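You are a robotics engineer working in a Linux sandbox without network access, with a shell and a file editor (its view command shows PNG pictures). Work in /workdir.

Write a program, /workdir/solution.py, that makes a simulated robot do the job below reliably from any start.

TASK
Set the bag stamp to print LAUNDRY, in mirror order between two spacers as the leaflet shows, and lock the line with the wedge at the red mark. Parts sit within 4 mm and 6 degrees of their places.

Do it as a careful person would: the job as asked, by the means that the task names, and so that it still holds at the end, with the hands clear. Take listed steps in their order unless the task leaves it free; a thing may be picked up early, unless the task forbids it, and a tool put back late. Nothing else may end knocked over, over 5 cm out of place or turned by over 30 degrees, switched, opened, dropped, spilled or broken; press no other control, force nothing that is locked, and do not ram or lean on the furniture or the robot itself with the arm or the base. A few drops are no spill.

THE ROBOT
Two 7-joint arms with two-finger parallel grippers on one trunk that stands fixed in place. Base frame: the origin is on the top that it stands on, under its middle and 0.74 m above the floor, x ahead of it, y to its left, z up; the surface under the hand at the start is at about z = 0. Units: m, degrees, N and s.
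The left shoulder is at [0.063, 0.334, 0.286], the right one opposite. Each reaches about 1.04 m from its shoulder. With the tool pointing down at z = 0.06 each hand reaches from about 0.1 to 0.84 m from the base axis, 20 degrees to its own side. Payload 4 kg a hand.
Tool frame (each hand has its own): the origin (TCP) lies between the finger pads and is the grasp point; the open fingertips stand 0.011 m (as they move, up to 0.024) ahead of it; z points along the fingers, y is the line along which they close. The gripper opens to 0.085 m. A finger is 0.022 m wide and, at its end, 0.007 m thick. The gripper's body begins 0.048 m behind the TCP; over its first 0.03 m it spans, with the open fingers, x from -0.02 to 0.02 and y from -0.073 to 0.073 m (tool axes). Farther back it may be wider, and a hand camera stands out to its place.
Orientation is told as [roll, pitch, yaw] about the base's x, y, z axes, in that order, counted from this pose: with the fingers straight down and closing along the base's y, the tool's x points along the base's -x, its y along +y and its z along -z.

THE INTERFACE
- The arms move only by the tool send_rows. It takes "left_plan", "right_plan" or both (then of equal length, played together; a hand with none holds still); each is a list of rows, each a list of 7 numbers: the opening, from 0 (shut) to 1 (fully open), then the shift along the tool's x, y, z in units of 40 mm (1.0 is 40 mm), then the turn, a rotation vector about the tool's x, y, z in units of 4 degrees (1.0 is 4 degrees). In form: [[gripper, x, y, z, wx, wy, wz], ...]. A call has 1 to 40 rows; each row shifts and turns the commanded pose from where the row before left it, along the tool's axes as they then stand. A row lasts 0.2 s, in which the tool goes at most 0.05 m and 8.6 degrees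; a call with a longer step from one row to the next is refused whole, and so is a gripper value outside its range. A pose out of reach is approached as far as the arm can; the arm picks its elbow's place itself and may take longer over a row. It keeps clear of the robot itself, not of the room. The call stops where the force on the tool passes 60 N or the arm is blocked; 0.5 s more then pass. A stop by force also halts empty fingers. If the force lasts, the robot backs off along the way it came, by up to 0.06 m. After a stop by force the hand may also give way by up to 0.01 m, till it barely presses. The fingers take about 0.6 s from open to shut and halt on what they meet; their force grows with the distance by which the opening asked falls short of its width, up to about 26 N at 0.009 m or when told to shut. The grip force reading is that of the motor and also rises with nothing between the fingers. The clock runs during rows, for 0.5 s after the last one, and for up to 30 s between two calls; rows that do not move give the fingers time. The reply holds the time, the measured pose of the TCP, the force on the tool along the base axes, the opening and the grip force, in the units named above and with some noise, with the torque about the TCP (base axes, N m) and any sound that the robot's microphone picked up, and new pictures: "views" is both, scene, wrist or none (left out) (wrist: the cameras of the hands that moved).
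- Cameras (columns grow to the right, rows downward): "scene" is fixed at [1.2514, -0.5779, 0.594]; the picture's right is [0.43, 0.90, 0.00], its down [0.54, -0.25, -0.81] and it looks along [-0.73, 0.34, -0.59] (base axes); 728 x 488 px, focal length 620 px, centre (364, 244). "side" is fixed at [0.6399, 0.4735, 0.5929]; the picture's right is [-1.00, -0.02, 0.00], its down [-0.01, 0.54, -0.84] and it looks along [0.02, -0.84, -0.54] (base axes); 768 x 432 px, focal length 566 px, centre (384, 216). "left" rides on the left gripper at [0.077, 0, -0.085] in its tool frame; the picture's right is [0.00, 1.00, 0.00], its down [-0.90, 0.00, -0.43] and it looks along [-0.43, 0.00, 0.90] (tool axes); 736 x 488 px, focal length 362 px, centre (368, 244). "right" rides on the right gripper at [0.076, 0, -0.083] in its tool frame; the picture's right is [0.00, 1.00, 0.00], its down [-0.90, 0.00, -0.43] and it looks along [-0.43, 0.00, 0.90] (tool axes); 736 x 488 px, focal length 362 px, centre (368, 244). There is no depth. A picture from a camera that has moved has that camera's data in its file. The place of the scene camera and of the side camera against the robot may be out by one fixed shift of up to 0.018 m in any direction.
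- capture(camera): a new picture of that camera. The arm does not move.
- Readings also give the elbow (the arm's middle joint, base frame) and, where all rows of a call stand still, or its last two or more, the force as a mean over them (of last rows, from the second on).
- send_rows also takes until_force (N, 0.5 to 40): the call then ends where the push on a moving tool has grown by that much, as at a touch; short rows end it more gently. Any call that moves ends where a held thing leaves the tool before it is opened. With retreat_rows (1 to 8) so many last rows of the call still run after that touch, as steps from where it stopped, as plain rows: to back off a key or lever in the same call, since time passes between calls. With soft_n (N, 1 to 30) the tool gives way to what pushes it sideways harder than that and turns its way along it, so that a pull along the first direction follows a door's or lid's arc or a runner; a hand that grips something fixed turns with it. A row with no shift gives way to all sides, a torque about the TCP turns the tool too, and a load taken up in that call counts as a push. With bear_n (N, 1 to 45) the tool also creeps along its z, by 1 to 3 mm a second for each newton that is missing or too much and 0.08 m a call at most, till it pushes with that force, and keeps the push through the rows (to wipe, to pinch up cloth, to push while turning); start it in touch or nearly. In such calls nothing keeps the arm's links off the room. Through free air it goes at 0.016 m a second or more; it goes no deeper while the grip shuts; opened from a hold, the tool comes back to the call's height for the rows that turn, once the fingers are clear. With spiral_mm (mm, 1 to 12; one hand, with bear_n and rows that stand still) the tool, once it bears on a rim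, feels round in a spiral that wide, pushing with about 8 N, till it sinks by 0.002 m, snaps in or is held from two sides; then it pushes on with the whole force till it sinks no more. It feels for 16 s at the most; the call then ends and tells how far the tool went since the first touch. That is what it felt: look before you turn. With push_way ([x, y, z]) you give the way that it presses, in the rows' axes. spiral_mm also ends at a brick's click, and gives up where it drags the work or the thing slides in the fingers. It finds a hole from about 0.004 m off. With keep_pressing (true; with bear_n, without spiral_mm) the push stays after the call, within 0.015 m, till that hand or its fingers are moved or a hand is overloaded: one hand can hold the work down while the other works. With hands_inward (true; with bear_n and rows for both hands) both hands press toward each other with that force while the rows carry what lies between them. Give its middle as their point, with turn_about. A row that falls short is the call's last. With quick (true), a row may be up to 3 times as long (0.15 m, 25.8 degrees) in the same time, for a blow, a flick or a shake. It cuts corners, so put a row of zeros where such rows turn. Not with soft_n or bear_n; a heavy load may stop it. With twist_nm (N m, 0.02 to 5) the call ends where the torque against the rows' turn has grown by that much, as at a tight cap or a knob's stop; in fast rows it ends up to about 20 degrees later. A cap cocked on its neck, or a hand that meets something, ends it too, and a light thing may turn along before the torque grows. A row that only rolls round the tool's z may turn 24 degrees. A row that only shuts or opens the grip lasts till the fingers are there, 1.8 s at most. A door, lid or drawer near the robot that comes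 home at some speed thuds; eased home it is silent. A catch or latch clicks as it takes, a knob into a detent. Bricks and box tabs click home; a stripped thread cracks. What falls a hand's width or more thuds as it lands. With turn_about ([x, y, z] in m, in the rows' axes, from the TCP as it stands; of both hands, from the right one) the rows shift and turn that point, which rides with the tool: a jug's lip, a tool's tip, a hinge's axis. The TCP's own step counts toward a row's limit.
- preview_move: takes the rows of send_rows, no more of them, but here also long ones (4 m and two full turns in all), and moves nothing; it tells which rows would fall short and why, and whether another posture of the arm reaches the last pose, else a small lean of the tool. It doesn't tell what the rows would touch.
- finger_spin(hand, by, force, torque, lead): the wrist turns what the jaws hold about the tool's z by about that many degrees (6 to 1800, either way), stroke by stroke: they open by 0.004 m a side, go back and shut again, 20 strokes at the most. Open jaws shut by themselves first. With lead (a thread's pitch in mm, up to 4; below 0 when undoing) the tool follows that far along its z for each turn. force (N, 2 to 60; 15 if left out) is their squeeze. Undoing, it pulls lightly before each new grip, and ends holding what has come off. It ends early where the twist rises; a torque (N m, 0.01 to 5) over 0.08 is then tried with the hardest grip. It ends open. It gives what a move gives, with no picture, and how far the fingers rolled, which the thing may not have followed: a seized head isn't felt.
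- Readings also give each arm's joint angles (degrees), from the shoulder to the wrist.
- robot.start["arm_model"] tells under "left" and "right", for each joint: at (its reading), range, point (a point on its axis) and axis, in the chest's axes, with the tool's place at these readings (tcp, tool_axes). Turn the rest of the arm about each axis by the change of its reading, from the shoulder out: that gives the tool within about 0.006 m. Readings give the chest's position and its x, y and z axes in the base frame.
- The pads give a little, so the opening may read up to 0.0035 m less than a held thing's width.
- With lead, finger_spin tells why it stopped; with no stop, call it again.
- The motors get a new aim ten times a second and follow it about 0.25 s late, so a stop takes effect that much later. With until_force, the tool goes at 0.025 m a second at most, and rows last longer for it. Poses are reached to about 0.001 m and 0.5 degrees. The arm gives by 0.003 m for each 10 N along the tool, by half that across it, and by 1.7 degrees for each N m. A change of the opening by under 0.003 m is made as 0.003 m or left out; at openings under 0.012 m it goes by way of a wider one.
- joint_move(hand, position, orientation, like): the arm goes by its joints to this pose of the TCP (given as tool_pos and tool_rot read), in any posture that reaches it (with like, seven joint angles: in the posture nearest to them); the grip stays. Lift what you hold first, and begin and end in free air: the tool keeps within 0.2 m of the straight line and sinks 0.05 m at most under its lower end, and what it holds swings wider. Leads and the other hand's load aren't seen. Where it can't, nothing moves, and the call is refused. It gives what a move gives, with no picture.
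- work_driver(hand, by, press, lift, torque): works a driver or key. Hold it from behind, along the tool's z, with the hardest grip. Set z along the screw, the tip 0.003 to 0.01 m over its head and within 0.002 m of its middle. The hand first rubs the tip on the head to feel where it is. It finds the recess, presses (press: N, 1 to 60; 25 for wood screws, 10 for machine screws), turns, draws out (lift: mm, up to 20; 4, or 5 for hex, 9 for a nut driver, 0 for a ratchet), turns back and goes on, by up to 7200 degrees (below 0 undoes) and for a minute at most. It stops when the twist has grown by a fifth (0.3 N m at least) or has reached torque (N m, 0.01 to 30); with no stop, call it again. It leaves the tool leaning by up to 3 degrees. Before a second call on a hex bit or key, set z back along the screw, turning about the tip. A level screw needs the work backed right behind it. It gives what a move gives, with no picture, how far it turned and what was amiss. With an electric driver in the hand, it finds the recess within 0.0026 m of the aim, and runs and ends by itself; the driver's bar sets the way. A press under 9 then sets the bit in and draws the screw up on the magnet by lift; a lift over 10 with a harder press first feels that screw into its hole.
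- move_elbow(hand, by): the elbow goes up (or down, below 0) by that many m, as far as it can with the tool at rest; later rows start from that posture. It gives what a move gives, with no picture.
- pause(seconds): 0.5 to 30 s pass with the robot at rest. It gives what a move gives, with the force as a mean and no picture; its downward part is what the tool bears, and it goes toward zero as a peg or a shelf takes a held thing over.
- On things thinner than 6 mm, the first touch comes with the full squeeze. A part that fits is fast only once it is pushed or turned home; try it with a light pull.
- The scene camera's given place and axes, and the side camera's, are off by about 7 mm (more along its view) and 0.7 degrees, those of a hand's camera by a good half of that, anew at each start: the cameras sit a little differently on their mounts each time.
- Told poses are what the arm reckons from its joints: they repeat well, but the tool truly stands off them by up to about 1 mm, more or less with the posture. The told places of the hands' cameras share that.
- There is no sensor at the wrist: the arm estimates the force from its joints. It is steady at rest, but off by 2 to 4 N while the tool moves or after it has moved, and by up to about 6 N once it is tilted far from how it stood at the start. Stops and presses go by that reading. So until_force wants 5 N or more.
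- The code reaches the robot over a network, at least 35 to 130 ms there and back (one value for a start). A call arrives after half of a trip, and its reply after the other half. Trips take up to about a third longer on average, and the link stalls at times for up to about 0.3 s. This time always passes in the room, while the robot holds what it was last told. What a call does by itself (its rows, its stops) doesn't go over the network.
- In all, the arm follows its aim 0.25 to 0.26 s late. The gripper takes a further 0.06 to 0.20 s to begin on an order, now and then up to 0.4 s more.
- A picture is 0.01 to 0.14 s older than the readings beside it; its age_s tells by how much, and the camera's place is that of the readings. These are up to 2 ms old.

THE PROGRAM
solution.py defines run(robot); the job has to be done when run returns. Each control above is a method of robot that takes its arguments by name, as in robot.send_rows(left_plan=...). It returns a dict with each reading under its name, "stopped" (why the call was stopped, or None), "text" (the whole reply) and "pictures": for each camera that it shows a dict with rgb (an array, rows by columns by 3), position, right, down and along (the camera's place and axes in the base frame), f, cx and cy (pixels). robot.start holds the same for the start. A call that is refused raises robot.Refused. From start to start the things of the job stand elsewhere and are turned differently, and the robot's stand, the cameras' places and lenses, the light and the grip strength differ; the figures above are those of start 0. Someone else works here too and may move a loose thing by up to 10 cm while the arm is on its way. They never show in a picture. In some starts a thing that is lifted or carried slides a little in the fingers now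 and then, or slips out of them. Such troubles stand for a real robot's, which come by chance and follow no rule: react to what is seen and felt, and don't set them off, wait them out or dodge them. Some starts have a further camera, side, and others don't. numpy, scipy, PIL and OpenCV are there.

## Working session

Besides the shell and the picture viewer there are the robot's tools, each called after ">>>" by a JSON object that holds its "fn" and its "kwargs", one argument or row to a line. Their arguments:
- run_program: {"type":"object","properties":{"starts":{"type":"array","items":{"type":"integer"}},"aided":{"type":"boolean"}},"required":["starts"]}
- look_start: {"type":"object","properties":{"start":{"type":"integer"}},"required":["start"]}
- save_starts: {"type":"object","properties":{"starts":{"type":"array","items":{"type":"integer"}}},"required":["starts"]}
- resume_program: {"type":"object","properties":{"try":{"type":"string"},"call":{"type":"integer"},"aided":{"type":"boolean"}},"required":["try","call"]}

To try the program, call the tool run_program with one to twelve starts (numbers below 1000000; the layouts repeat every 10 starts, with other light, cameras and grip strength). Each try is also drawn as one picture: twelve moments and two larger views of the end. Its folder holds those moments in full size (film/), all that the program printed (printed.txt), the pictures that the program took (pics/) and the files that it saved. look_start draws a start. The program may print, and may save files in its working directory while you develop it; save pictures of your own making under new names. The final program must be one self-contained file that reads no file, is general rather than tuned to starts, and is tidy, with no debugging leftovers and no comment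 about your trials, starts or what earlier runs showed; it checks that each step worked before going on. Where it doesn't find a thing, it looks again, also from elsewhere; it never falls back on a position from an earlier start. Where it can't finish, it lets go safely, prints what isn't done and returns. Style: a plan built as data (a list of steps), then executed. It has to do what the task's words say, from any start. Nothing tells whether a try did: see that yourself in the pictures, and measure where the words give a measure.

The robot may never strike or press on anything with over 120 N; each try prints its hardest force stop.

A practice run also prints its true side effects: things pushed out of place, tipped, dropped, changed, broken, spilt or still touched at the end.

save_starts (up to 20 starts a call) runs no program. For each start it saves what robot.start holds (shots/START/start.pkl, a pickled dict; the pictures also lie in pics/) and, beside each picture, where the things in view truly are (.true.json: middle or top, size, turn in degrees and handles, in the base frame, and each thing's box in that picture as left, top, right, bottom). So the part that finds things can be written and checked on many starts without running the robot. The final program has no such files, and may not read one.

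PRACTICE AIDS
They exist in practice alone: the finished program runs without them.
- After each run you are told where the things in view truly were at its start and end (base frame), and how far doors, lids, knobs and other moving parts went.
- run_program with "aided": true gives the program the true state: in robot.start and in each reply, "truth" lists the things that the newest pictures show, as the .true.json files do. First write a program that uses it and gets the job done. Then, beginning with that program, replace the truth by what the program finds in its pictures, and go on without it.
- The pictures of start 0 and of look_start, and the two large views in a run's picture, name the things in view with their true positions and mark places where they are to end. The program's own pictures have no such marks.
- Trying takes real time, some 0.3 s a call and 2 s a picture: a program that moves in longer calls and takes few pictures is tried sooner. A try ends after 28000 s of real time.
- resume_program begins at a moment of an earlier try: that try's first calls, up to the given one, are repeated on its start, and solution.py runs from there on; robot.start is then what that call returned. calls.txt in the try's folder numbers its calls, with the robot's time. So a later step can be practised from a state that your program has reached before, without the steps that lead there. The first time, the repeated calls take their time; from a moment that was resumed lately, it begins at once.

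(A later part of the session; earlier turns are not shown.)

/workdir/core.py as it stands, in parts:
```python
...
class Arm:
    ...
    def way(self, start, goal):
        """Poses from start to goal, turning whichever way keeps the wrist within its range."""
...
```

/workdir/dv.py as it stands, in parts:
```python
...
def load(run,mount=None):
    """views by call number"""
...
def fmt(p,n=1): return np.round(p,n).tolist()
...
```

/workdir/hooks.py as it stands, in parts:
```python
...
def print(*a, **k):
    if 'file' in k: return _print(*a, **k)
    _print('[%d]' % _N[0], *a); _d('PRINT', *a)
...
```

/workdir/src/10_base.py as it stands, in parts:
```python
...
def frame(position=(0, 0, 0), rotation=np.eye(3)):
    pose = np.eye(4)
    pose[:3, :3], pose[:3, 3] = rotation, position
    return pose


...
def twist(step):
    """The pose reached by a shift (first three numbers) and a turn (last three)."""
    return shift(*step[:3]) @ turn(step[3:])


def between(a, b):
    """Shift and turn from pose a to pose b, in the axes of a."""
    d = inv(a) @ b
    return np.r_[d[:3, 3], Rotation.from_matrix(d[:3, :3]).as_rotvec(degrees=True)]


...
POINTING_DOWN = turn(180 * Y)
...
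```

```bash
cd /workdir; cat runs/008_start101/dbg.txt | cut -c1-220 | head -230
```

```text
[21] TAKE 6 missing [] new [('spacer', [611.1, -165.2, 11.0], 0, 0.91), ('spacer', [595.5, -438.5, 11.0], 0, 0.89), ('wedge', [415.4, -133.2, 12.0], 0, 0.93)] cam [-1.59, 1.21, 1.35, 0.07, 0.01, -0.06]
[33] TAKE 4 missing [] new [] cam [-1.59, 1.21, 1.35, 0.07, 0.01, -0.06]
[33] PICK spacer [611.0, -165.0, 11.0] tilt 0 cost 1 lean 0 w 30 None [153.0, 0.0, 51.0, 45.0]
[36] confirm spacer True [-0.1, 0.3, -0.0, -0.0, -0.0, 0.7] 0.82
[38] feel [0.3, 0.2, 0.1, 0.1, 0.2, 0.2] [1.9, 1.2, 0.1]
[39]   joints [6.0, 55.0, -21.0, 76.0, 21.0, 53.0, 31.0] w 30.0
[43] hold [-1.3, -0.3, -0.1, 0.0, 2.1, -0.1] 1.0
[43] confirm chase True [-0.0, 0.3, 0.0, -0.0, 0.0, 0.0] 1.0
[44] feel [-1.0, 0.0, -0.5, 0.0, -0.5, -0.3] [1.0, 0.8, -0.1]
[46] hold [-0.2, -0.1, -0.2, 0.0, 0.2, 0.0] 0.93
[46] confirm chase True [-0.0, 0.0, 0.0, -0.0, 0.0, -0.0] 1.0
[47] feel [-0.4, 0.1, 0.3, -0.2, -0.3, -0.3] [0.9, 0.5, 0.2]
[48] feel [0.2, 0.5, -0.5, -0.2, -0.2, -0.3] [1.4, 2.2, -1.2]
[49] feel [0.3, 0.4, -1.6, -0.0, -0.2, -0.1] [0.4, 2.2, 2.7]
[54] confirm chase True [0.2, 0.1, 0.0, -0.0, 0.0, -0.0] 0.94
[54] SEATED 1 of 1 [('spacer', [1.0, -0.0, 0.4, 0.0, 0.4, 0.0], 0.77)]
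[54] PICK Y [345.0, -208.0, 12.0] tilt 0 cost 1 lean 0 w 30 None [419.0, -0.0, 17.0, 35.0]
[57] confirm Y True [-0.0, -0.3, -0.0, 0.0, -0.0, -0.1] 0.87
[59] feel [0.6, 0.3, 0.9, -0.2, 0.1, -0.1] [1.8, -0.3, 1.4]
[60]   joints [12.0, 32.0, -15.0, 131.0, 25.0, 18.0, 10.0] w 30.0
[64] hold [1.6, -0.0, -0.1, 0.0, -0.2, 0.1] 1.0
[64] confirm chase True [0.0, -0.3, 0.0, 0.0, 0.0, 0.0] 0.98
[65] feel [-1.0, 0.3, 0.7, -0.0, -0.2, -0.2] [1.2, -0.3, 0.4]
[67] hold [-0.4, -0.1, 0.0, 0.0, 0.8, 0.0] 1.0
[67] confirm chase True [0.0, -0.0, 0.0, 0.0, 0.0, -0.0] 1.0
[68] feel [-0.6, 0.0, -0.4, 0.1, 0.2, -0.3] [1.3, 0.0, -0.6]
[70] hold [-0.1, 0.0, 0.0, 0.0, 0.1, 0.0] 1.0
[70] confirm chase True [-0.0, -0.0, 0.0, 0.0, 0.0, -0.0] 1.0
[71] feel [-0.3, 0.4, 0.4, 0.1, 0.3, 0.2] [1.0, 0.2, -1.5]
[72] feel [-0.4, 0.1, -0.2, 0.1, 0.3, 0.2] [1.6, 1.0, -1.0]
[73] feel [-0.6, -0.2, -2.0, -0.0, 0.3, 0.1] [0.9, 1.7, 4.3]
[78] confirm chase True [-0.3, -0.2, -0.0, 0.0, 0.0, -0.0] 0.92
[78] SEATED 2 of 2 [('Y', [0.6, -0.2, 0.8, 0.0, 0.0, -0.4], 0.97)]
[78] PICK R [815.0, -471.0, 13.0] tilt 0 cost 56 lean 20 w 30 ([565.0, -520.0, 0.0], 0) [70.0, -11.0, 46.0, -30.0]
[81] confirm R True [-0.7, 0.6, -0.0, 0.0, -0.0, 0.0] 0.96
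[83] feel [-0.2, 0.4, 0.2, 0.1, 0.2, -0.1] [0.6, 0.9, -0.2]
[84]   joints [-4.0, 65.0, 8.0, 52.0, 2.0, 44.0, -25.0] w 30.0
[88] hold [-0.3, 0.0, -0.1, 0.1, 0.3, -0.1] 1.0
[89] feel [0.3, 0.1, -0.0, -0.1, -0.3, -0.2] [1.5, 1.1, 0.9]
[90] feel [1.6, 0.8, -2.4, -0.1, -0.2, -0.2] [0.3, 0.1, 5.2]
[94] confirm R True [0.9, -0.4, 0.0, -0.0, -0.0, 0.2] 0.95
[94] PICK R [566.0, -520.0, 13.0] tilt 0 cost 1 lean 0 w 30 None [190.0, 0.0, 46.0, 45.0]
[97] confirm R True [-0.2, -0.0, -0.0, -0.0, 0.0, -0.0] 0.9
[99] feel [0.0, -0.6, 1.7, -0.1, -0.3, -0.0] [1.6, 0.5, 0.9]
[100]   joints [-30.0, 50.0, -16.0, 85.0, 18.0, 48.0, 32.0] w 30.0
[104] hold [-0.0, -0.0, -0.1, 0.0, 0.1, 0.3] 0.96
[104] confirm chase True [-0.0, 0.2, -0.0, -0.0, 0.0, 0.0] 1.0
[105] feel [-0.1, 0.3, 0.4, 0.0, -0.2, -0.1] [1.1, 0.5, -0.3]
[107] hold [-0.0, -0.0, -0.0, -0.0, 0.0, 0.1] 0.94
[107] confirm chase True [-0.0, 0.0, -0.0, -0.0, 0.0, 0.0] 1.0
[108] feel [0.4, 0.1, 0.4, 0.1, -0.2, 0.0] [2.0, -0.2, 0.4]
[109] feel [0.3, 0.4, -0.0, 0.1, -0.1, 0.2] [-0.6, 1.4, 0.0]
[110] STOPPED stopped in row 3 (right hand): the force on the tool changed by as much as was asked; the comma
[110] feel [0.1, 0.0, -2.1, 0.1, -0.1, 0.2] [-0.1, 1.4, 0.2]
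[115] confirm chase True [0.4, -0.1, 0.0, -0.0, 0.0, -0.0] 0.96
[115] SEATED 3 of 3 [('R', [0.5, -0.2, 0.4, 0.0, -0.1, -0.0], 0.83)]
[115] PICK D [566.0, -99.0, 12.0] tilt 0 cost 0 lean 0 w 30 None [178.0, 0.0, 48.0, -36.0]
[118] confirm D True [0.4, 0.2, -0.0, -0.0, -0.0, -0.5] 0.88
[120] feel [-0.3, -0.7, -0.2, -0.2, 0.0, -0.1] [0.9, 0.1, 0.3]
[121]   joints [21.0, 50.0, -6.0, 82.0, 7.0, 48.0, -41.0] w 30.0
[125] hold [-0.1, 0.0, 0.1, -0.1, -0.4, 0.1] 0.93
[125] confirm chase True [-0.0, -0.1, -0.0, 0.0, 0.0, 0.0] 0.92
[126] feel [0.4, 0.3, 0.4, -0.0, 0.2, 0.2] [0.7, 0.0, 0.6]
[128] hold [-0.1, -0.0, 0.1, -0.0, 0.1, 0.0] 0.9
[128] confirm chase True [-0.0, 0.3, 0.0, 0.0, 0.0, 0.0] 0.89
[129] STOPPED stopped in row 6 (right hand): the force on the tool changed by as much as was asked; the comma
[129] feel [0.7, -0.5, -8.0, 0.0, 0.2, 0.2] [0.0, 1.0, 1.5]
[129] PRINT the D does not go into the pocket; looking again
[132] STOPPED stopped in row 24 (right hand): the force on the tool changed by as much as was asked; the comm
[132] feel [-0.2, 0.3, -11.6, 0.0, -0.0, -0.0] [1.1, 0.5, 0.2]
[146] TAKE 4 missing [] new [('D', [530.6, -492.9, 12.5], 0, 0.91)] cam [-1.8, 0.65, 1.61, -0.0, 0.03, -0.02]
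[158] TAKE 4 missing [] new [] cam [-1.8, 0.65, 1.61, -0.0, 0.03, -0.02]
[161] confirm chase True [-0.6, -0.0, -0.0, 0.0, 0.0, -0.0] 0.94
[161] SEATED 3 of 3 [('R', [0.6, -0.1, 0.4, 0.0, -0.1, -0.3], 0.97)]
[161] PICK D [531.0, -493.0, 13.0] tilt 0 cost 0 lean 0 w 30 None [235.0, 0.0, 40.0, -45.0]
[164] confirm D True [0.0, -0.0, 0.0, -0.0, -0.0, 0.0] 0.87
[166] feel [0.3, 0.4, 0.3, -0.1, 0.1, -0.4] [1.1, 1.5, -0.5]
[167]   joints [-13.0, 44.0, 9.0, 96.0, -10.0, 40.0, -36.0] w 30.0
[171] hold [0.5, 0.0, 0.1, -0.0, -0.6, -0.1] 0.94
[171] confirm chase True [-0.0, 0.3, 0.0, 0.0, 0.0, 0.0] 0.83
[172] feel [-0.8, 0.2, 0.6, -0.2, -0.0, -0.3] [0.2, 0.4, 0.8]
[174] hold [-0.0, -0.0, 0.1, -0.0, -0.0, 0.1] 0.9
[174] confirm chase True [0.0, -0.3, 0.0, 0.0, -0.0, -0.0] 0.8
[175] feel [-0.5, 0.1, -0.3, -0.1, -0.1, 0.1] [1.0, 0.5, -1.1]
[176] feel [-0.9, 0.1, -0.1, -0.1, -0.2, 0.1] [0.8, 1.4, -0.8]
[177] feel [-0.5, 0.3, -2.2, -0.0, -0.1, -0.0] [0.0, 3.1, 2.5]
[182] confirm chase True [0.1, 0.0, 0.0, -0.0, 0.0, 0.0] 0.94
[182] SEATED 4 of 4 [('D', [0.4, -0.1, 0.4, -0.0, -0.1, -0.1], 0.92)]
[182] PICK N [763.0, -334.0, 13.0] tilt 0 cost 17 lean 0 w 30 None [30.0, -0.0, 76.0, -26.0]
[185] confirm N True [0.2, -0.4, -0.0, -0.0, -0.0, 0.1] 0.89
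[187] feel [-0.3, -0.5, 0.9, 0.0, -0.1, 0.2] [1.7, 0.6, -1.1]
[188]   joints [0.0, 71.0, 3.0, 33.0, -3.0, 76.0, -25.0] w 30.0
[192] hold [0.4, 0.0, -0.0, 0.0, -0.2, 0.1] 0.92
[192] confirm chase True [0.0, -0.0, 0.0, 0.0, -0.0, 0.0] 0.96
[193] feel [-0.0, -0.3, 0.9, 0.2, 0.0, 0.1] [1.6, -0.1, 0.2]
[195] hold [-0.1, -0.0, 0.0, -0.0, 0.2, 0.1] 0.89
[195] confirm chase True [-0.0, 0.1, 0.0, 0.0, 0.0, 0.0] 1.0
[196] STOPPED stopped in row 5 (right hand): the force on the tool changed by as much as was asked; the comma
[196] feel [-0.3, -0.2, -8.2, 0.2, 0.2, 0.1] [0.3, 0.5, 1.0]
[196] PRINT the N does not go into the pocket; looking again
[199] STOPPED stopped in row 25 (right hand): the force on the tool changed by as much as was asked; the comm
[199] feel [0.6, 0.5, -10.7, -0.0, 0.1, -0.0] [0.7, 0.5, -0.3]
[213] TAKE 4 missing [] new [('N', [533.0, -495.2, 12.5], 0, 0.89)] cam [-1.8, 0.65, 1.61, -0.0, 0.03, -0.02]
[225] TAKE 4 missing [] new [] cam [-1.8, 0.65, 1.61, -0.0, 0.03, -0.02]
[228] confirm chase True [-0.2, -0.0, -0.0, 0.0, 0.0, -0.0] 0.94
[228] SEATED 4 of 4 [('D', [0.4, -0.1, 0.4, 0.0, -0.1, -0.1], 0.92)]
[228] PICK N [533.0, -495.0, 12.0] tilt 0 cost 0 lean 0 w 30 None [231.0, -0.0, 41.0, -45.0]
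[231] confirm N True [-0.0, -0.0, -0.0, -0.0, -0.0, -0.3] 0.87
[233] feel [-0.2, -0.0, 0.4, 0.0, 0.1, -0.2] [1.7, 0.1, 0.2]
[234]   joints [-12.0, 45.0, 12.0, 95.0, -13.0, 41.0, -34.0] w 30.0
[238] hold [0.2, 0.1, -0.0, 0.0, -0.2, -0.0] 0.94
[238] confirm chase True [0.0, 0.2, 0.0, 0.0, -0.0, -0.0] 0.97
[239] feel [-0.2, -0.5, 0.2, -0.1, 0.1, -0.0] [1.2, 1.5, -0.1]
[241] hold [-0.2, -0.0, 0.1, 0.0, 0.2, -0.0] 0.91
[241] confirm chase True [-0.0, -0.0, 0.0, 0.0, 0.0, 0.0] 0.99
[242] STOPPED stopped in row 5 (right hand): the force on the tool changed by as much as was asked; the comma
[242] feel [0.3, -1.2, -8.5, -0.1, 0.3, -0.0] [0.8, 0.1, 0.8]
[242] PRINT the N does not go into the pocket; looking again
[245] STOPPED stopped in row 23 (right hand): the force on the tool changed by as much as was asked; the comm
[245] feel [0.0, -0.0, -11.0, -0.0, 0.1, -0.0] [-0.1, -0.3, 1.4]
[259] TAKE 4 missing [] new [('N', [532.4, -495.7, 12.5], 0, 0.89)] cam [-1.8, 0.65, 1.61, -0.0, 0.03, -0.02]
[271] TAKE 4 missing [] new [] cam [-1.8, 0.65, 1.61, -0.0, 0.03, -0.02]
[274] confirm chase True [-0.4, -0.2, 0.0, 0.0, 0.0, 0.0] 0.93
[274] SEATED 4 of 4 [('D', [0.4, -0.1, 0.4, 0.0, -0.1, 0.0], 0.92)]
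[274] PICK N [532.0, -496.0, 12.0] tilt 0 cost 0 lean 0 w 30 None [232.0, -0.0, 40.0, -45.0]
[277] confirm N True [0.1, -0.1, -0.0, -0.0, -0.0, -0.2] 0.88
[279] feel [0.5, -0.1, 0.2, 0.0, 0.5, -0.1] [1.3, 0.8, 0.4]
[280]   joints [-10.0, 45.0, 14.0, 96.0, -15.0, 41.0, -32.0] w 30.0
[284] hold [0.8, 0.1, -0.0, 0.0, -0.9, 0.0] 0.91
[284] confirm chase True [0.0, 0.0, 0.0, 0.0, -0.0, 0.0] 0.96
[285] feel [-0.6, -0.5, 0.5, -0.0, -0.3, -0.2] [0.5, 0.1, -0.5]
[287] hold [-0.0, -0.0, 0.0, -0.0, 0.1, 0.0] 0.86
[287] confirm chase True [-0.0, 0.1, 0.0, 0.0, 0.0, 0.0] 1.0
[288] STOPPED stopped in row 5 (right hand): the force on the tool changed by as much as was asked; the comma
[288] feel [0.0, -1.0, -8.9, -0.0, -0.2, -0.1] [-0.2, -0.8, 0.8]
[288] PRINT the N does not go into the pocket; looking again
[291] STOPPED stopped in row 25 (right hand): the force on the tool changed by as much as was asked; the comm
[291] feel [0.7, -0.4, -9.7, -0.1, 0.0, -0.0] [0.2, 1.4, 1.1]
[305] TAKE 4 missing [] new [('N', [532.0, -495.6, 12.5], 0, 0.9)] cam [-1.8, 0.65, 1.61, -0.0, 0.03, -0.02]
[317] TAKE 4 missing [] new [] cam [-1.8, 0.65, 1.61, -0.0, 0.03, -0.02]
[320] confirm chase True [0.1, 0.1, 0.0, -0.0, 0.0, 0.0] 0.93
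[320] SEATED 4 of 4 [('D', [0.3, -0.1, 0.4, 0.0, -0.2, -0.1], 0.92)]
[320] PICK N [532.0, -496.0, 12.0] tilt 0 cost 0 lean 0 w 30 None [232.0, -0.0, 40.0, -45.0]
[323] confirm N True [0.2, 0.0, 0.0, -0.0, -0.0, -0.1] 0.87
[325] feel [0.6, -0.1, 0.1, -0.2, -0.3, -0.1] [1.7, 0.1, 0.5]
[326]   joints [-10.0, 45.0, 15.0, 95.0, -16.0, 42.0, -32.0] w 30.0
[330] hold [0.4, 0.0, -0.0, -0.0, 0.0, 0.1] 0.94
[330] confirm chase True [-0.0, -0.0, -0.0, 0.0, 0.0, 0.0] 0.97
[331] feel [-0.0, 0.5, 0.6, -0.3, 0.0, 0.0] [1.5, -0.4, 1.4]
[333] hold [-0.1, 0.0, 0.0, -0.0, 0.1, 0.0] 0.91
[333] confirm chase True [-0.0, -0.2, 0.0, 0.0, 0.0, -0.0] 1.0
[334] feel [-0.1, -0.1, 0.6, -0.2, 0.2, -0.0] [0.8, 0.3, 1.3]
[335] feel [-0.7, -0.0, -0.2, 0.2, -0.2, -0.0] [-1.7, 0.7, -0.1]
[336] feel [-0.1, 0.2, -2.1, 0.2, -0.1, -0.0] [-0.1, -0.1, 2.3]
[341] confirm chase True [-0.2, -0.0, 0.0, 0.0, 0.0, 0.0] 0.93
[341] SEATED 5 of 5 [('N', [0.3, -0.4, 0.2, 0.0, -0.1, -0.0], 0.91)]
[341] PICK U [618.0, -232.0, 13.0] tilt 0 cost 1 lean 0 w 30 None [164.0, -0.0, 50.0, 6.0]
[344] confirm U True [-0.1, 0.2, -0.0, -0.0, 0.0, -0.1] 0.88
[346] feel [0.2, 1.1, 0.2, -0.1, 0.1, -0.0] [0.8, 0.1, 0.2]
[347]   joints [8.0, 51.0, -3.0, 79.0, 3.0, 50.0, 4.0] w 30.0
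[351] hold [-0.8, -0.1, -0.0, 0.0, 0.2, 0.1] 0.94
[351] confirm chase True [0.0, 0.2, 0.0, -0.0, 0.0, -0.0] 0.95
[352] feel [-0.4, -0.1, 0.3, -0.1, 0.1, -0.3] [1.3, 0.2, 1.0]
[354] hold [-0.0, -0.0, -0.0, 0.0, 0.0, 0.0] 0.91
[354] confirm chase True [0.0, 0.3, -0.0, -0.0, 0.0, -0.0] 0.87
[355] feel [-0.6, 0.3, 0.2, -0.1, 0.0, 0.1] [0.4, 0.3, 1.6]
[356] feel [0.2, 0.4, -0.0, -0.1, 0.0, 0.1] [0.4, 0.2, 0.1]
[357] feel [0.1, 0.4, -1.9, 0.0, -0.1, 0.1] [1.1, -0.9, 3.3]
[362] confirm chase True [0.2, -0.4, 0.0, -0.0, 0.0, 0.0] 0.98
[362] SEATED 6 of 6 [('U', [0.4, -0.1, 0.3, 0.0, -0.2, -0.2], 0.88)]
[362] PICK A [708.0, -391.0, 13.0] tilt 0 cost 1 lean 0 w 30 None [82.0, -0.0, 63.0, 29.0]
[365] confirm A True [-0.4, 0.8, -0.0, -0.0, 0.0, -0.1] 0.9
[367] feel [0.2, 0.1, -0.5, -0.3, -0.1, 0.1] [1.4, -1.1, 1.9]
[368]   joints [-8.0, 62.0, -6.0, 55.0, 6.0, 63.0, 25.0] w 30.0
[372] hold [-0.8, -0.1, -0.1, 0.1, 0.3, 0.2] 0.98
[372] confirm chase True [0.0, 0.1, -0.0, -0.0, 0.0, 0.0] 1.0
[373] feel [-0.5, -0.5, 0.6, -0.1, 0.1, -0.4] [1.6, -0.1, 0.5]
[375] hold [-0.0, -0.0, -0.0, -0.0, -0.0, 0.1] 0.93
[375] confirm chase True [0.0, -0.1, -0.0, -0.0, 0.0, 0.1] 0.94
[376] feel [-0.3, -0.2, -0.1, -0.1, 0.1, -0.4] [1.4, 0.1, 0.3]
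[377] feel [-0.3, -0.3, -0.4, -0.3, 0.1, 0.1] [1.3, 2.1, 0.4]
[378] STOPPED stopped in row 3 (right hand): the force on the tool changed by as much as was asked; the comma
[378] feel [-0.0, -0.1, -2.1, -0.1, -0.0, 0.1] [2.0, 0.9, 1.3]
[383] confirm chase True [0.1, -0.0, 0.0, 0.0, 0.0, -0.1] 0.99
[383] SEATED 7 of 7 [('A', [0.1, 0.4, 0.1, 0.0, 0.2, -0.2], 0.95)]
[383] PICK L [689.0, -497.0, 13.0] tilt 0 cost 1 lean 0 w 30 None [78.0, 0.0, 64.0, -1.0]
[386] confirm L True [-0.6, 0.5, -0.0, 0.0, 0.0, -0.4] 0.88
[388] feel [-0.0, -0.5, 0.7, -0.0, 0.3, 0.3] [1.8, -0.4, 0.8]
[389]   joints [-14.0, 62.0, 2.0, 55.0, -2.0, 64.0, -0.0] w 30.0
[393] hold [-0.7, -0.1, -0.0, 0.0, 0.4, -0.0] 0.98
[393] confirm chase True [-0.0, 0.0, 0.0, -0.0, -0.0, 0.0] 0.99
[394] feel [-0.3, 0.5, 1.0, -0.1, -0.0, 0.0] [1.8, -0.3, 0.1]
[396] hold [0.0, 0.0, 0.0, 0.0, -0.1, -0.0] 0.98
[396] confirm chase True [-0.0, 0.3, 0.0, -0.0, -0.0, -0.0] 1.0
[397] feel [-0.5, 0.2, 0.0, -0.0, 0.0, 0.0] [1.6, 0.0, 0.2]
[398] feel [-0.3, -0.0, 0.6, -0.0, 0.0, 0.0] [1.0, 0.5, 0.5]
[399] feel [-0.2, 0.2, -2.1, 0.1, -0.1, 0.0] [1.7, -0.9, 4.9]
[404] confirm chase True [-0.3, -0.2, 0.0, -0.0, 0.0, -0.0] 0.99
[404] SEATED 8 of 8 [('L', [0.1, 0.3, 0.1, -0.0, 0.5, -0.0], 0.97)]
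[404] PICK spacer [595.0, -438.0, 11.0] tilt 0 cost 1 lean 0 w 30 None [180.0, 0.0, 47.0, 15.0]
[407] confirm spacer True [0.3, 0.3, -0.0, 0.0, 0.0, 0.3] 0.76
[409] feel [0.6, 0.0, 0.7, -0.0, 0.1, 0.2] [1.7, 0.6, 1.0]
[410]   joints [-13.0, 50.0, -2.0, 83.0, 2.0, 47.0, 14.0] w 30.0
[414] hold [-1.8, -0.0, 0.1, 0.0, 2.4, 0.1] 0.98
[414] confirm chase True [0.0, 0.1, -0.0, -0.0, 0.0, -0.0] 1.0
[415] feel [0.8, 0.3, 0.3, 0.0, -0.1, -0.2] [1.7, 0.6, 0.4]
[417] hold [-0.0, 0.1, 0.0, -0.0, 0.1, -0.1] 0.98
[417] confirm chase True [0.0, 0.1, -0.0, -0.0, 0.0, -0.1] 1.0
[418] feel [-0.2, -0.2, 0.3, -0.0, -0.2, -0.1] [1.8, -0.3, 0.1]
[420] hold [0.0, -0.2, 0.1, -0.0, 0.0, 0.0] 1.0
[420] confirm chase True [0.0, 0.2, -0.0, -0.0, 0.0, 0.0] 0.98
[421] feel [0.1, 0.4, -0.3, -0.0, -0.2, -0.1] [1.3, 0.3, 0.5]
[422] feel [0.1, 0.5, -0.1, -0.2, 0.3, 0.3] [0.3, 2.4, 0.4]
[423] feel [0.3, 0.3, -2.3, -0.1, 0.1, 0.3] [-0.3, 0.6, 4.8]
[428] confirm chase True [0.4, -0.4, 0.0, -0.0, 0.0, 0.0] 1.0
[428] SEATED 9 of 9 [('spacer', [0.8, -0.1, -0.3, 0.0, 0.0, -0.2], 1.0)]
[428] PICK wedge [416.0, -133.0, 12.0] tilt 0 cost 0 lean 0 w 30 None [328.0, 0.0, 28.0, -57.0]
[431] confirm wedge True [0.1, 0.2, -0.0, -0.0, -0.0, 0.5] 1.0
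[433] feel [-0.2, 1.0, 0.8, -0.0, -0.1, -0.0] [1.7, -1.2, 1.0]
[434]   joints [33.0, 37.0, 5.0, 115.0, -6.0, 29.0, -50.0] w 30.0
[438] hold [-0.0, 0.1, -0.1, 0.0, -0.6, 0.0] 1.0
[438] confirm chase True [-0.0, -0.0, 0.0, 0.0, -0.0, -0.0] 0.99
[439] feel [0.8, -0.1, 0.2, -0.0, 0.4, 0.1] [1.2, -0.3, 0.3]
[441] hold [-0.0, 0.0, -0.0, 0.0, 0.1, -0.0] 1.0
[441] confirm chase True [-0.0, 0.1, 0.0, 0.0, 0.0, 0.0] 1.0
[442] feel [0.7, -0.1, -0.7, 0.1, -0.0, 0.2] [0.2, -0.3, 0.5]
[443] feel [0.4, 0.0, -1.9, 0.0, -0.0, 0.1] [0.9, -0.7, 3.8]
[448] confirm chase True [-0.7, -0.3, -0.0, 0.0, 0.0, 0.0] 1.0
[448] SEATED 10 of 10 [('wedge', [-0.0, -0.3, 0.1, 0.0, 0.0, -0.2], 1.0)]
[450] STOPPED stopped in row 14 (right hand): the force on the tool changed by as much as was asked; the comm
```

```bash
cd /workdir; cat > t_c.py <<'E'
from dv import *
import sys
run=sys.argv[1]; a,b=int(sys.argv[2]),int(sys.argv[3])
start,log=pickle.load(open(glob.glob(f'/workdir/runs/{run}*/rec.pkl')[0],'rb'))
def P(r): return frame(1000*np.array(r['right_tool_pos']),Rotation.from_euler('xyz',r['right_tool_rot'],degrees=True).as_matrix())@POINTING_DOWN
cmd=P(start); last=cmd
for n,(name,kw,r) in enumerate(log,1):
    if name=='send_rows' and 'right_plan' in kw:
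        c0=cmd
        for row in kw['right_plan']:
            cmd=cmd@twist(np.r_[np.array(row[1:4])*40,np.array(row[4:])*4])
        m=P(r)
        if a<=n<=b: print(n,len(kw['right_plan']),'uf' if 'until_force' in kw else '  ','cmdstep',fmt(between(c0,cmd)),'moved',fmt(between(last,m)),'err',fmt(between(cmd,m)),'t',r['t'], 'STOP' if r['stopped'] else '')
        if r['stopped']: cmd=m
        last=m
E
python t_c.py 008_start101 183 244; python - <<'E'
import pickle
s,log=pickle.load(open('/workdir/runs/008_start101/rec.pkl','rb'))
print(log[195][2]['text'])
E
```

```text
183 8    cmdstep [122.3, -226.7, 45.8, -0.0, -0.1, -40.7] moved [123.3, -226.4, 45.6, -0.1, -0.2, -40.5] err [-0.2, 0.7, 0.9, -0.0, 0.0, 0.2] t 259.6 
184 1    cmdstep [0.0, 0.0, 0.0, 0.0, 0.0, 0.0] moved [0.0, 0.0, 0.1, 0.0, 0.1, 0.1] err [-0.2, 0.7, 1.0, -0.0, 0.1, 0.3] t 260.4 
186 2    cmdstep [-0.1, -0.8, 9.9, -0.0, 0.1, -0.1] moved [-0.6, -1.5, 10.3, -0.0, -0.1, -0.0] err [-0.7, 0.0, 1.4, -0.0, -0.1, 0.4] t 261.6 
187 9 uf cmdstep [0.2, 0.2, 32.9, -0.0, 0.0, -0.1] moved [0.3, 0.2, 33.4, 0.0, 0.0, 0.0] err [-0.7, 0.1, 1.9, -0.0, -0.1, 0.4] t 263.9 
188 1    cmdstep [0.0, 0.0, 0.0, 0.0, 0.0, 0.0] moved [0.0, -0.1, -0.4, -0.0, -0.0, -0.5] err [-0.6, -0.1, 1.5, -0.0, -0.1, -0.1] t 264.9 
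189 4    cmdstep [-0.0, -0.0, -43.0, 0.0, 0.0, 0.0] moved [-0.2, 0.0, -43.1, 0.0, 0.0, 0.0] err [-0.7, -0.1, 1.4, -0.0, -0.1, -0.1] t 266.3 
190 14    cmdstep [-239.7, 92.7, 0.4, 0.0, 0.0, 40.9] moved [-239.7, 92.5, 0.7, -0.1, 0.2, 41.0] err [-0.4, 0.3, 1.2, -0.2, 0.1, 0.0] t 269.7 
191 1    cmdstep [0.0, 0.0, 0.0, 0.0, 0.0, 0.0] moved [0.2, -0.0, 0.1, -0.0, -0.1, -0.0] err [-0.2, 0.3, 1.3, -0.2, -0.0, 0.0] t 270.5 
193 5 uf cmdstep [-0.3, -0.3, 18.8, 0.1, 0.1, 0.3] moved [-0.5, -0.6, 19.6, 0.3, 0.2, 0.4] err [-0.4, 0.1, 2.1, -0.0, 0.1, 0.1] t 272.6 
194 1    cmdstep [0.0, 0.0, 0.0, 0.0, 0.0, 0.0] moved [-0.1, -0.1, -0.5, 0.1, 0.0, -0.0] err [-0.4, -0.0, 1.6, 0.1, 0.1, 0.1] t 273.4 
196 7 uf cmdstep [-0.0, 0.2, 12.7, -0.1, -0.2, 0.0] moved [-0.3, 0.4, 4.4, -0.1, -0.0, 0.0] err [-0.7, 0.1, -6.7, 0.1, 0.3, 0.1] t 275.5 STOP
197 4    cmdstep [0.2, -0.2, -43.0, -0.0, 0.0, -0.0] moved [-0.3, -0.7, -43.1, -0.3, -0.2, 0.0] err [-0.4, -0.5, -0.1, -0.3, -0.2, 0.0] t 277.3 
198 10    cmdstep [180.3, 47.5, 19.6, -0.1, -0.1, -2.8] moved [180.1, 47.2, 19.8, 0.1, -0.3, -2.7] err [-0.7, -0.7, 0.5, -0.1, -0.4, 0.1] t 279.9 
199 27 uf cmdstep [0.3, -0.0, 53.0, 0.0, 0.0, 0.0] moved [0.9, 0.5, 42.3, -0.0, 0.1, -0.0] err [-0.4, -0.1, -10.2, -0.1, -0.3, 0.1] t 285.4 STOP
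200 1    cmdstep [0.0, 0.0, 0.0, 0.0, 0.0, 0.0] moved [0.0, 0.0, 0.1, -0.1, 0.0, 0.0] err [0.0, 0.0, 0.1, -0.1, 0.0, 0.0] t 286.8 
201 3    cmdstep [-0.2, -0.0, -43.0, 0.0, 0.0, 0.0] moved [-0.7, -0.9, -42.9, 0.1, 0.1, 0.0] err [-0.6, -0.9, 0.2, -0.0, 0.1, 0.0] t 288.0 
202 12    cmdstep [4.3, 45.1, -50.7, 0.1, 0.1, 84.6] moved [3.8, 46.1, -50.5, 0.4, 0.1, 84.7] err [0.0, 1.1, 0.4, 0.2, -0.2, 0.1] t 291.0 
203 1    cmdstep [0.0, 0.0, 0.0, 0.0, 0.0, 0.0] moved [-0.0, -0.4, 0.1, -0.0, -0.0, -0.1] err [-0.0, 0.7, 0.5, 0.2, -0.2, 0.0] t 291.7 
205 12    cmdstep [-41.5, -45.7, 0.0, -0.3, 0.0, -85.1] moved [-41.4, -46.1, 0.5, -0.4, 0.1, -85.1] err [-0.3, 0.1, 0.6, 0.1, 0.2, 0.0] t 294.8 
206 1    cmdstep [0.0, 0.0, 0.0, 0.0, 0.0, 0.0] moved [-0.6, -0.4, 0.3, -0.1, -0.0, 0.1] err [-0.9, -0.3, 0.9, 0.0, 0.2, 0.1] t 295.5 
208 12    cmdstep [-45.6, -45.0, -0.7, 0.1, 0.1, -89.9] moved [-44.7, -44.3, -1.8, 0.2, -0.2, -90.0] err [-0.3, 0.1, 0.0, -0.0, -0.1, 0.0] t 298.7 
209 1    cmdstep [0.0, 0.0, 0.0, 0.0, 0.0, 0.0] moved [0.3, -1.1, 0.1, 0.0, 0.0, 0.0] err [0.0, -0.9, 0.1, -0.0, -0.1, 0.0] t 299.4 
211 12    cmdstep [-40.9, -45.3, 1.0, -0.3, 0.0, -85.0] moved [-41.1, -44.2, 1.3, -0.7, 0.1, -85.0] err [-0.1, -0.2, 0.4, -0.2, -0.2, 0.0] t 302.5 
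212 1    cmdstep [0.0, 0.0, 0.0, 0.0, 0.0, 0.0] moved [0.1, 0.1, 0.1, 0.0, 0.1, 0.1] err [-0.1, -0.0, 0.5, -0.2, -0.1, 0.1] t 303.2 
214 6    cmdstep [178.0, 24.2, -0.9, 0.3, 0.3, -21.7] moved [178.6, 22.9, -1.2, 0.2, 0.3, -22.1] err [0.8, -0.6, 0.5, -0.2, -0.2, -0.3] t 305.7 
215 1    cmdstep [0.0, 0.0, 0.0, 0.0, 0.0, 0.0] moved [-0.5, -0.2, 0.3, -0.1, 0.1, 0.1] err [0.3, -0.8, 0.8, -0.3, -0.1, -0.2] t 306.5 
217 12    cmdstep [-42.2, 45.1, 0.5, 0.0, -0.2, 85.3] moved [-42.1, 45.6, 0.4, 0.5, -0.6, 85.6] err [-0.2, -0.5, 0.3, -0.1, -0.3, 0.1] t 309.5 
218 1    cmdstep [0.0, 0.0, 0.0, 0.0, 0.0, 0.0] moved [-0.2, -0.1, 0.0, -0.1, -0.0, -0.2] err [-0.4, -0.6, 0.3, -0.2, -0.3, -0.1] t 310.3 
220 12    cmdstep [-44.9, 44.8, 0.1, 0.3, 0.5, 89.6] moved [-44.3, 44.6, 0.1, 0.9, 0.5, 89.6] err [-0.8, -0.3, -0.1, 0.1, -0.1, -0.1] t 313.3 
221 1    cmdstep [0.0, 0.0, 0.0, 0.0, 0.0, 0.0] moved [-0.1, 0.2, 0.3, -0.0, -0.0, -0.1] err [-0.8, -0.1, 0.2, 0.1, -0.1, -0.2] t 314.1 
223 12    cmdstep [-41.1, 45.3, -0.1, -0.2, 0.5, 85.2] moved [-41.6, 44.8, -0.2, -0.2, 0.5, 85.7] err [-0.5, 1.1, 0.1, -0.1, -0.1, 0.3] t 317.1 
224 1    cmdstep [0.0, 0.0, 0.0, 0.0, 0.0, 0.0] moved [0.3, 0.0, 0.4, -0.1, 0.1, -0.2] err [-0.3, 1.1, 0.5, -0.2, -0.0, 0.1] t 317.9 
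226 9    cmdstep [-45.9, 1.5, 4.8, -0.0, -0.0, -60.9] moved [-45.8, 0.8, 4.3, 0.2, 0.2, -61.1] err [-0.3, 0.0, 0.0, -0.0, 0.1, -0.1] t 320.7 
227 1    cmdstep [0.0, 0.0, 0.0, 0.0, 0.0, 0.0] moved [0.1, 0.4, 0.0, 0.1, -0.0, 0.2] err [-0.2, 0.4, 0.0, 0.1, 0.1, 0.1] t 321.5 
229 6    cmdstep [180.2, 48.8, 46.1, 0.1, -0.2, -2.3] moved [180.4, 48.7, 46.3, 0.1, -0.2, -2.1] err [-0.1, 0.5, 0.1, 0.1, 0.1, 0.3] t 323.5 
230 1    cmdstep [0.0, 0.0, 0.0, 0.0, 0.0, 0.0] moved [-0.4, 0.3, -0.3, 0.0, 0.2, -0.0] err [-0.5, 0.8, -0.2, 0.1, 0.3, 0.3] t 324.2 
232 2    cmdstep [-0.0, -0.7, 9.7, -0.1, -0.0, -0.1] moved [0.1, -0.3, 10.5, -0.1, -0.1, -0.3] err [-0.3, 1.3, 0.5, 0.1, 0.2, 0.1] t 325.4 
233 9 uf cmdstep [0.0, -0.2, 32.9, -0.0, -0.0, 0.1] moved [-0.0, -0.8, 32.9, 0.0, 0.0, 0.0] err [-0.3, 0.7, 0.6, 0.1, 0.2, 0.1] t 327.7 
234 1    cmdstep [0.0, 0.0, 0.0, 0.0, 0.0, 0.0] moved [-0.0, 0.1, 0.1, 0.0, 0.0, 0.0] err [-0.3, 0.8, 0.7, 0.1, 0.2, 0.1] t 328.7 
235 4    cmdstep [0.0, -0.0, -43.0, 0.0, 0.0, 0.0] moved [-0.0, -0.5, -43.4, 0.0, 0.1, -0.1] err [-0.5, 0.3, 0.3, 0.1, 0.3, -0.0] t 330.1 
236 10    cmdstep [-177.7, -55.6, 0.1, -0.0, -0.1, 2.6] moved [-177.4, -55.3, -0.1, 0.2, -0.3, 2.7] err [-0.1, 0.8, 0.9, 0.3, 0.1, 0.1] t 332.6 
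237 1    cmdstep [0.0, 0.0, 0.0, 0.0, 0.0, 0.0] moved [0.3, -0.2, 0.0, 0.0, -0.1, 0.0] err [0.2, 0.6, 0.9, 0.3, -0.0, 0.1] t 333.4 
239 5 uf cmdstep [0.0, -0.3, 18.9, -0.2, 0.3, 0.0] moved [-0.4, -0.6, 19.1, -0.3, 0.5, -0.0] err [-0.3, 0.1, 1.1, 0.1, 0.1, 0.0] t 335.5 
240 1    cmdstep [0.0, 0.0, 0.0, 0.0, 0.0, 0.0] moved [-0.1, -0.0, -0.0, 0.0, 0.0, 0.0] err [-0.4, 0.1, 1.1, 0.1, 0.1, 0.0] t 336.3 
242 7 uf cmdstep [-0.0, 0.1, 13.0, 0.0, -0.3, -0.0] moved [0.6, -0.6, 4.3, 0.0, 0.0, 0.0] err [0.2, -0.7, -7.6, 0.1, 0.4, 0.0] t 338.4 STOP
243 4    cmdstep [0.2, 0.1, -43.0, 0.0, -0.0, 0.0] moved [-0.2, 0.3, -43.1, 0.0, 0.0, 0.0] err [-0.4, 0.3, -0.1, -0.0, 0.0, 0.0] t 340.2 
244 10    cmdstep [179.5, 49.0, 20.6, 0.1, -0.3, -2.8] moved [180.1, 49.5, 21.7, 0.2, -0.3, -2.7] err [0.2, 0.8, 1.0, 0.1, 0.0, 0.1] t 342.7 
t: 275.5
left_tool_pos: [0.4, 0.2998, 0.3301]
left_tool_rot: [0.0, 0.0, 0.0]
left_contact_force: [-0.3, -1.6, -1.9]
left_ft_torque: [0.26, -0.24, 0.05]
left_grip_width: 0.0853
left_gripper_force: 0.2
left_joint angles: [7.6, 4.6, 3.0, 97.5, -0.2, 78.0, 175.4]
left_elbow: [0.0941, 0.3309, 0.7049]
right_tool_pos: [0.5063, -0.3099, 0.0553]
right_tool_rot: [-0.2, 0.2, 112.7]
right_contact_force: [0.3, 0.5, 1.0]
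right_ft_torque: [-0.23, -0.03, 0.26]
right_grip_width: 0.03
right_gripper_force: 36.1
right_joint angles: [10.4, 38.1, 11.6, 106.0, -11.7, 36.8, -59.1]
right_elbow: [0.3171, -0.2891, 0.6161]
right joints allow a turn about the tool's z of: [160.0, -300.0]
chest position: [-0.0, -0.0001, 0.2859]
chest axes: [[1.0, 0.0, 0.0], [0.0, 1.0, 0.0], [0.0, 0.0, 1.0]]
stopped in row 5 (right hand): the force on the tool changed by as much as was asked; the commanded pose now lies on the row's line, as far along as the tool got
```

```bash
cd /workdir; cat > t_c.py <<'E'
from dv import *
import sys
def P(r): return frame(1000*np.array(r['right_tool_pos']),Rotation.from_euler('xyz',r['right_tool_rot'],degrees=True).as_matrix())@POINTING_DOWN
for run in ('008_start101','008_start105','008_start108'):
  start,log=pickle.load(open(glob.glob(f'/workdir/runs/{run}*/rec.pkl')[0],'rb'))
  cmd=P(start); last=cmd; E=[];K=[]
  for n,(name,kw,r) in enumerate(log,1):
    if name=='send_rows' and 'right_plan' in kw:
        c0=cmd; way=[cmd]
        for row in kw['right_plan']:
            cmd=cmd@twist(np.r_[np.array(row[1:4])*40,np.array(row[4:])*4]); way.append(cmd)
        m=P(r)
        if r['stopped']:
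            if 'row\'s line' in r['stopped']:
                st=between(c0,cmd); t=between(c0,m)[:3]@st[:3]/(st[:3]@st[:3]); cmd=c0@twist(st*t)
            else: print(n,r['stopped']); cmd=m
        st=between(c0,cmd)
        e=np.r_[m[:3,3]-cmd[:3,3], cmd[:3,:3]@between(cmd,m)[3:]]
        E.append(e);K.append((n,np.linalg.norm(st[:3])+3*np.linalg.norm(st[3:])))
  E=np.array(E);K=np.array(K)
  print(run,len(E))
  for i in range(0,len(E),20): print(int(K[i,0]),fmt(E[i:i+20].mean(0),2),fmt(E[i:i+20].std(0),2))
  d=np.diff(E,axis=0);k=K[1:,1]
  for lo,hi in((-1,.1),(.1,8),(8,25),(25,60),(60,1e4)):
    s=(k>lo)&(k<=hi); print(lo,hi,s.sum(),'median abs change',fmt(1.48*np.median(np.abs(d[s]),0),2))
E
python t_c.py
```

```text
008_start101 354
2 [-0.61, -0.14, -0.54, 0.02, 0.02, 0.09] [0.25, 0.36, 0.52, 0.15, 0.16, 0.14]
32 [-0.89, -0.08, -1.35, -0.01, -0.07, 0.11] [0.32, 0.45, 0.48, 0.14, 0.14, 0.13]
58 [-0.68, 0.21, -1.43, -0.06, -0.17, 0.14] [0.45, 0.48, 0.75, 0.17, 0.18, 0.15]
83 [-0.48, 0.47, -0.86, -0.06, -0.08, 0.33] [0.39, 0.28, 0.83, 0.17, 0.15, 0.08]
108 [-0.64, 0.66, -0.17, -0.13, -0.1, 0.24] [0.76, 0.37, 0.49, 0.16, 0.14, 0.15]
132 [0.62, 0.61, -0.72, 0.06, -0.04, 0.25] [0.4, 0.3, 0.52, 0.17, 0.13, 0.14]
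160 [0.38, 0.74, -0.81, 0.15, 0.07, 0.16] [0.46, 0.3, 0.68, 0.09, 0.09, 0.18]
186 [0.19, 1.27, -0.63, 0.2, 0.15, 0.09] [0.34, 0.58, 0.52, 0.07, 0.13, 0.15]
211 [-0.09, 1.02, 0.27, 0.24, 0.1, -0.02] [0.36, 0.36, 0.53, 0.15, 0.13, 0.16]
239 [0.34, 1.03, 0.27, 0.16, 0.03, -0.04] [0.29, 0.22, 0.74, 0.12, 0.15, 0.13]
266 [-0.11, 1.33, 0.23, 0.19, 0.23, -0.1] [0.21, 0.27, 0.53, 0.17, 0.14, 0.15]
292 [0.88, 1.04, 0.51, 0.14, 0.17, -0.11] [0.37, 0.35, 0.53, 0.11, 0.08, 0.12]
321 [0.82, 0.91, 1.19, 0.21, 0.28, 0.01] [0.39, 0.34, 0.7, 0.14, 0.15, 0.07]
346 [1.29, 0.9, 0.61, 0.08, 0.15, -0.16] [0.22, 0.42, 0.78, 0.11, 0.17, 0.15]
370 [1.47, 1.38, -0.24, 0.06, 0.19, -0.23] [0.45, 0.42, 1.13, 0.09, 0.13, 0.16]
395 [1.24, 1.33, -0.98, 0.04, 0.22, -0.13] [0.38, 0.36, 0.88, 0.17, 0.18, 0.17]
421 [2.04, 1.84, -1.66, 0.06, 0.25, -0.15] [0.35, 0.29, 1.1, 0.14, 0.13, 0.12]
445 [1.78, 1.45, -1.11, -0.01, 0.31, -0.17] [0.25, 0.18, 0.99, 0.12, 0.15, 0.11]
-1 0.1 138 median abs change [0.15, 0.15, 0.3, 0.04, 0.05, 0.0]
0.1 8 26 median abs change [0.23, 0.29, 0.96, 0.13, 0.08, 0.04]
8 25 38 median abs change [0.33, 0.55, 0.59, 0.15, 0.11, 0.19]
25 60 63 median abs change [0.51, 0.45, 0.59, 0.06, 0.13, 0.0]
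60 10000.0 88 median abs change [0.53, 0.57, 0.62, 0.21, 0.16, 0.2]
41 stopped in row 16 (right hand): the held thing left the tool; the commanded pose is now the measured one
173 stopped in row 3 (right hand): the held thing left the tool; the commanded pose is now the measured one
363 stopped in row 4 (right hand): the held thing left the tool; the commanded pose is now the measured one
008_start105 352
2 [-0.47, 0.15, 0.04, -0.0, 0.04, 0.15] [0.36, 0.25, 0.37, 0.13, 0.1, 0.18]
32 [-0.37, 0.06, 0.21, -0.0, -0.01, 0.06] [0.88, 0.26, 0.68, 0.09, 0.12, 0.11]
59 [0.13, 0.27, 0.34, 0.09, -0.13, -0.01] [0.3, 0.46, 0.46, 0.19, 0.15, 0.14]
84 [0.66, -0.36, -0.43, -0.08, -0.19, 0.17] [0.45, 0.82, 0.77, 0.13, 0.13, 0.17]
109 [0.72, 0.03, -0.44, 0.02, -0.11, 0.24] [0.43, 0.61, 0.64, 0.12, 0.17, 0.13]
134 [0.51, -0.66, -0.93, 0.03, 0.03, 0.17] [0.52, 0.2, 0.79, 0.15, 0.14, 0.14]
159 [0.51, -0.3, -0.72, 0.04, 0.07, 0.08] [0.53, 0.37, 0.84, 0.12, 0.11, 0.16]
183 [-0.37, -0.86, -0.1, 0.08, 0.06, -0.03] [0.32, 0.39, 0.78, 0.14, 0.09, 0.09]
209 [-0.53, -0.41, -0.43, -0.12, 0.09, -0.01] [0.24, 0.39, 0.45, 0.16, 0.14, 0.11]
234 [-0.69, -0.53, -0.43, -0.08, -0.08, -0.08] [0.24, 0.41, 0.58, 0.16, 0.14, 0.15]
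258 [-0.5, -1.05, -1.05, -0.05, -0.16, 0.17] [0.31, 0.29, 1.0, 0.12, 0.14, 0.11]
284 [-0.83, -1.0, 0.33, -0.05, -0.09, 0.19] [0.61, 0.51, 0.76, 0.12, 0.1, 0.14]
308 [-0.05, -1.7, 2.38, 0.02, 0.19, 0.11] [0.96, 0.87, 3.9, 0.12, 0.24, 0.14]
333 [1.05, -0.12, 6.72, -0.03, 0.48, -0.01] [0.35, 0.32, 0.68, 0.12, 0.14, 0.17]
362 [-0.22, 0.42, -0.64, 0.03, 0.04, 0.05] [0.21, 0.45, 1.62, 0.13, 0.16, 0.1]
388 [0.5, -0.1, -3.06, -0.05, -0.0, 0.08] [0.67, 0.79, 1.67, 0.26, 0.2, 0.17]
413 [0.43, 0.08, -0.19, 0.13, 0.11, 0.04] [0.41, 0.33, 0.39, 0.13, 0.13, 0.12]
437 [0.54, -0.3, -0.15, 0.12, 0.09, 0.08] [0.25, 0.23, 0.35, 0.16, 0.1, 0.07]
-1 0.1 135 median abs change [0.15, 0.15, 0.3, 0.04, 0.02, 0.0]
0.1 8 34 median abs change [0.32, 0.15, 0.49, 0.06, 0.13, 0.05]
8 25 41 median abs change [0.38, 0.44, 0.52, 0.15, 0.19, 0.13]
25 60 65 median abs change [0.44, 0.43, 0.46, 0.04, 0.08, 0.02]
60 10000.0 76 median abs change [0.5, 0.51, 0.59, 0.19, 0.2, 0.16]
008_start108 241
2 [-0.53, -0.28, 0.33, 0.04, -0.01, 0.07] [0.49, 0.52, 0.41, 0.17, 0.14, 0.14]
32 [-0.44, -0.24, 0.61, 0.06, 0.06, 0.07] [0.31, 0.35, 0.65, 0.14, 0.1, 0.13]
58 [-0.48, -0.42, -0.52, 0.05, 0.06, 0.12] [0.34, 0.31, 0.44, 0.18, 0.11, 0.12]
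82 [-0.15, -0.51, -1.53, 0.07, -0.03, -0.04] [0.41, 0.34, 0.72, 0.15, 0.1, 0.15]
107 [0.03, -0.39, -2.72, 0.12, -0.09, -0.07] [0.35, 0.37, 0.83, 0.12, 0.13, 0.16]
132 [0.2, -0.32, -3.56, 0.05, -0.02, -0.07] [0.42, 0.37, 1.11, 0.1, 0.12, 0.16]
156 [-0.57, -0.64, -5.49, 0.23, -0.17, -0.08] [0.66, 0.38, 0.61, 0.09, 0.13, 0.12]
181 [43.55, -0.02, -41.48, -12.26, -2.49, 36.88] [30.29, 39.42, 22.5, 38.18, 6.77, 109.78]
205 [-196.04, -161.53, -189.83, -47.3, -8.88, 138.27] [136.68, 40.47, 72.79, 0.2, 0.37, 0.27]
230 [-586.64, 146.08, -349.84, -47.1, -9.42, 137.93] [58.3, 129.43, 16.49, 0.16, 0.28, 0.13]
255 [-578.45, 200.42, -357.93, -47.14, -9.52, 138.15] [90.96, 188.29, 41.86, 0.17, 0.2, 0.11]
280 [-590.6, 75.37, -375.92, -47.24, -9.57, 138.08] [95.64, 11.89, 32.47, 0.2, 0.28, 0.12]
305 [-447.22, 77.24, -323.34, -47.29, -9.78, 137.88] [0.0, 0.0, 0.0, 0.0, 0.0, 0.0]
-1 0.1 93 median abs change [0.15, 0.15, 0.15, 0.05, 0.07, 0.0]
0.1 8 19 median abs change [0.59, 0.29, 1.02, 0.07, 0.13, 0.02]
8 25 34 median abs change [0.83, 0.56, 0.87, 0.17, 0.14, 0.14]
25 60 43 median abs change [0.91, 0.94, 2.52, 0.04, 0.04, 0.03]
60 10000.0 51 median abs change [0.94, 1.58, 1.29, 0.31, 0.3, 0.23]
```

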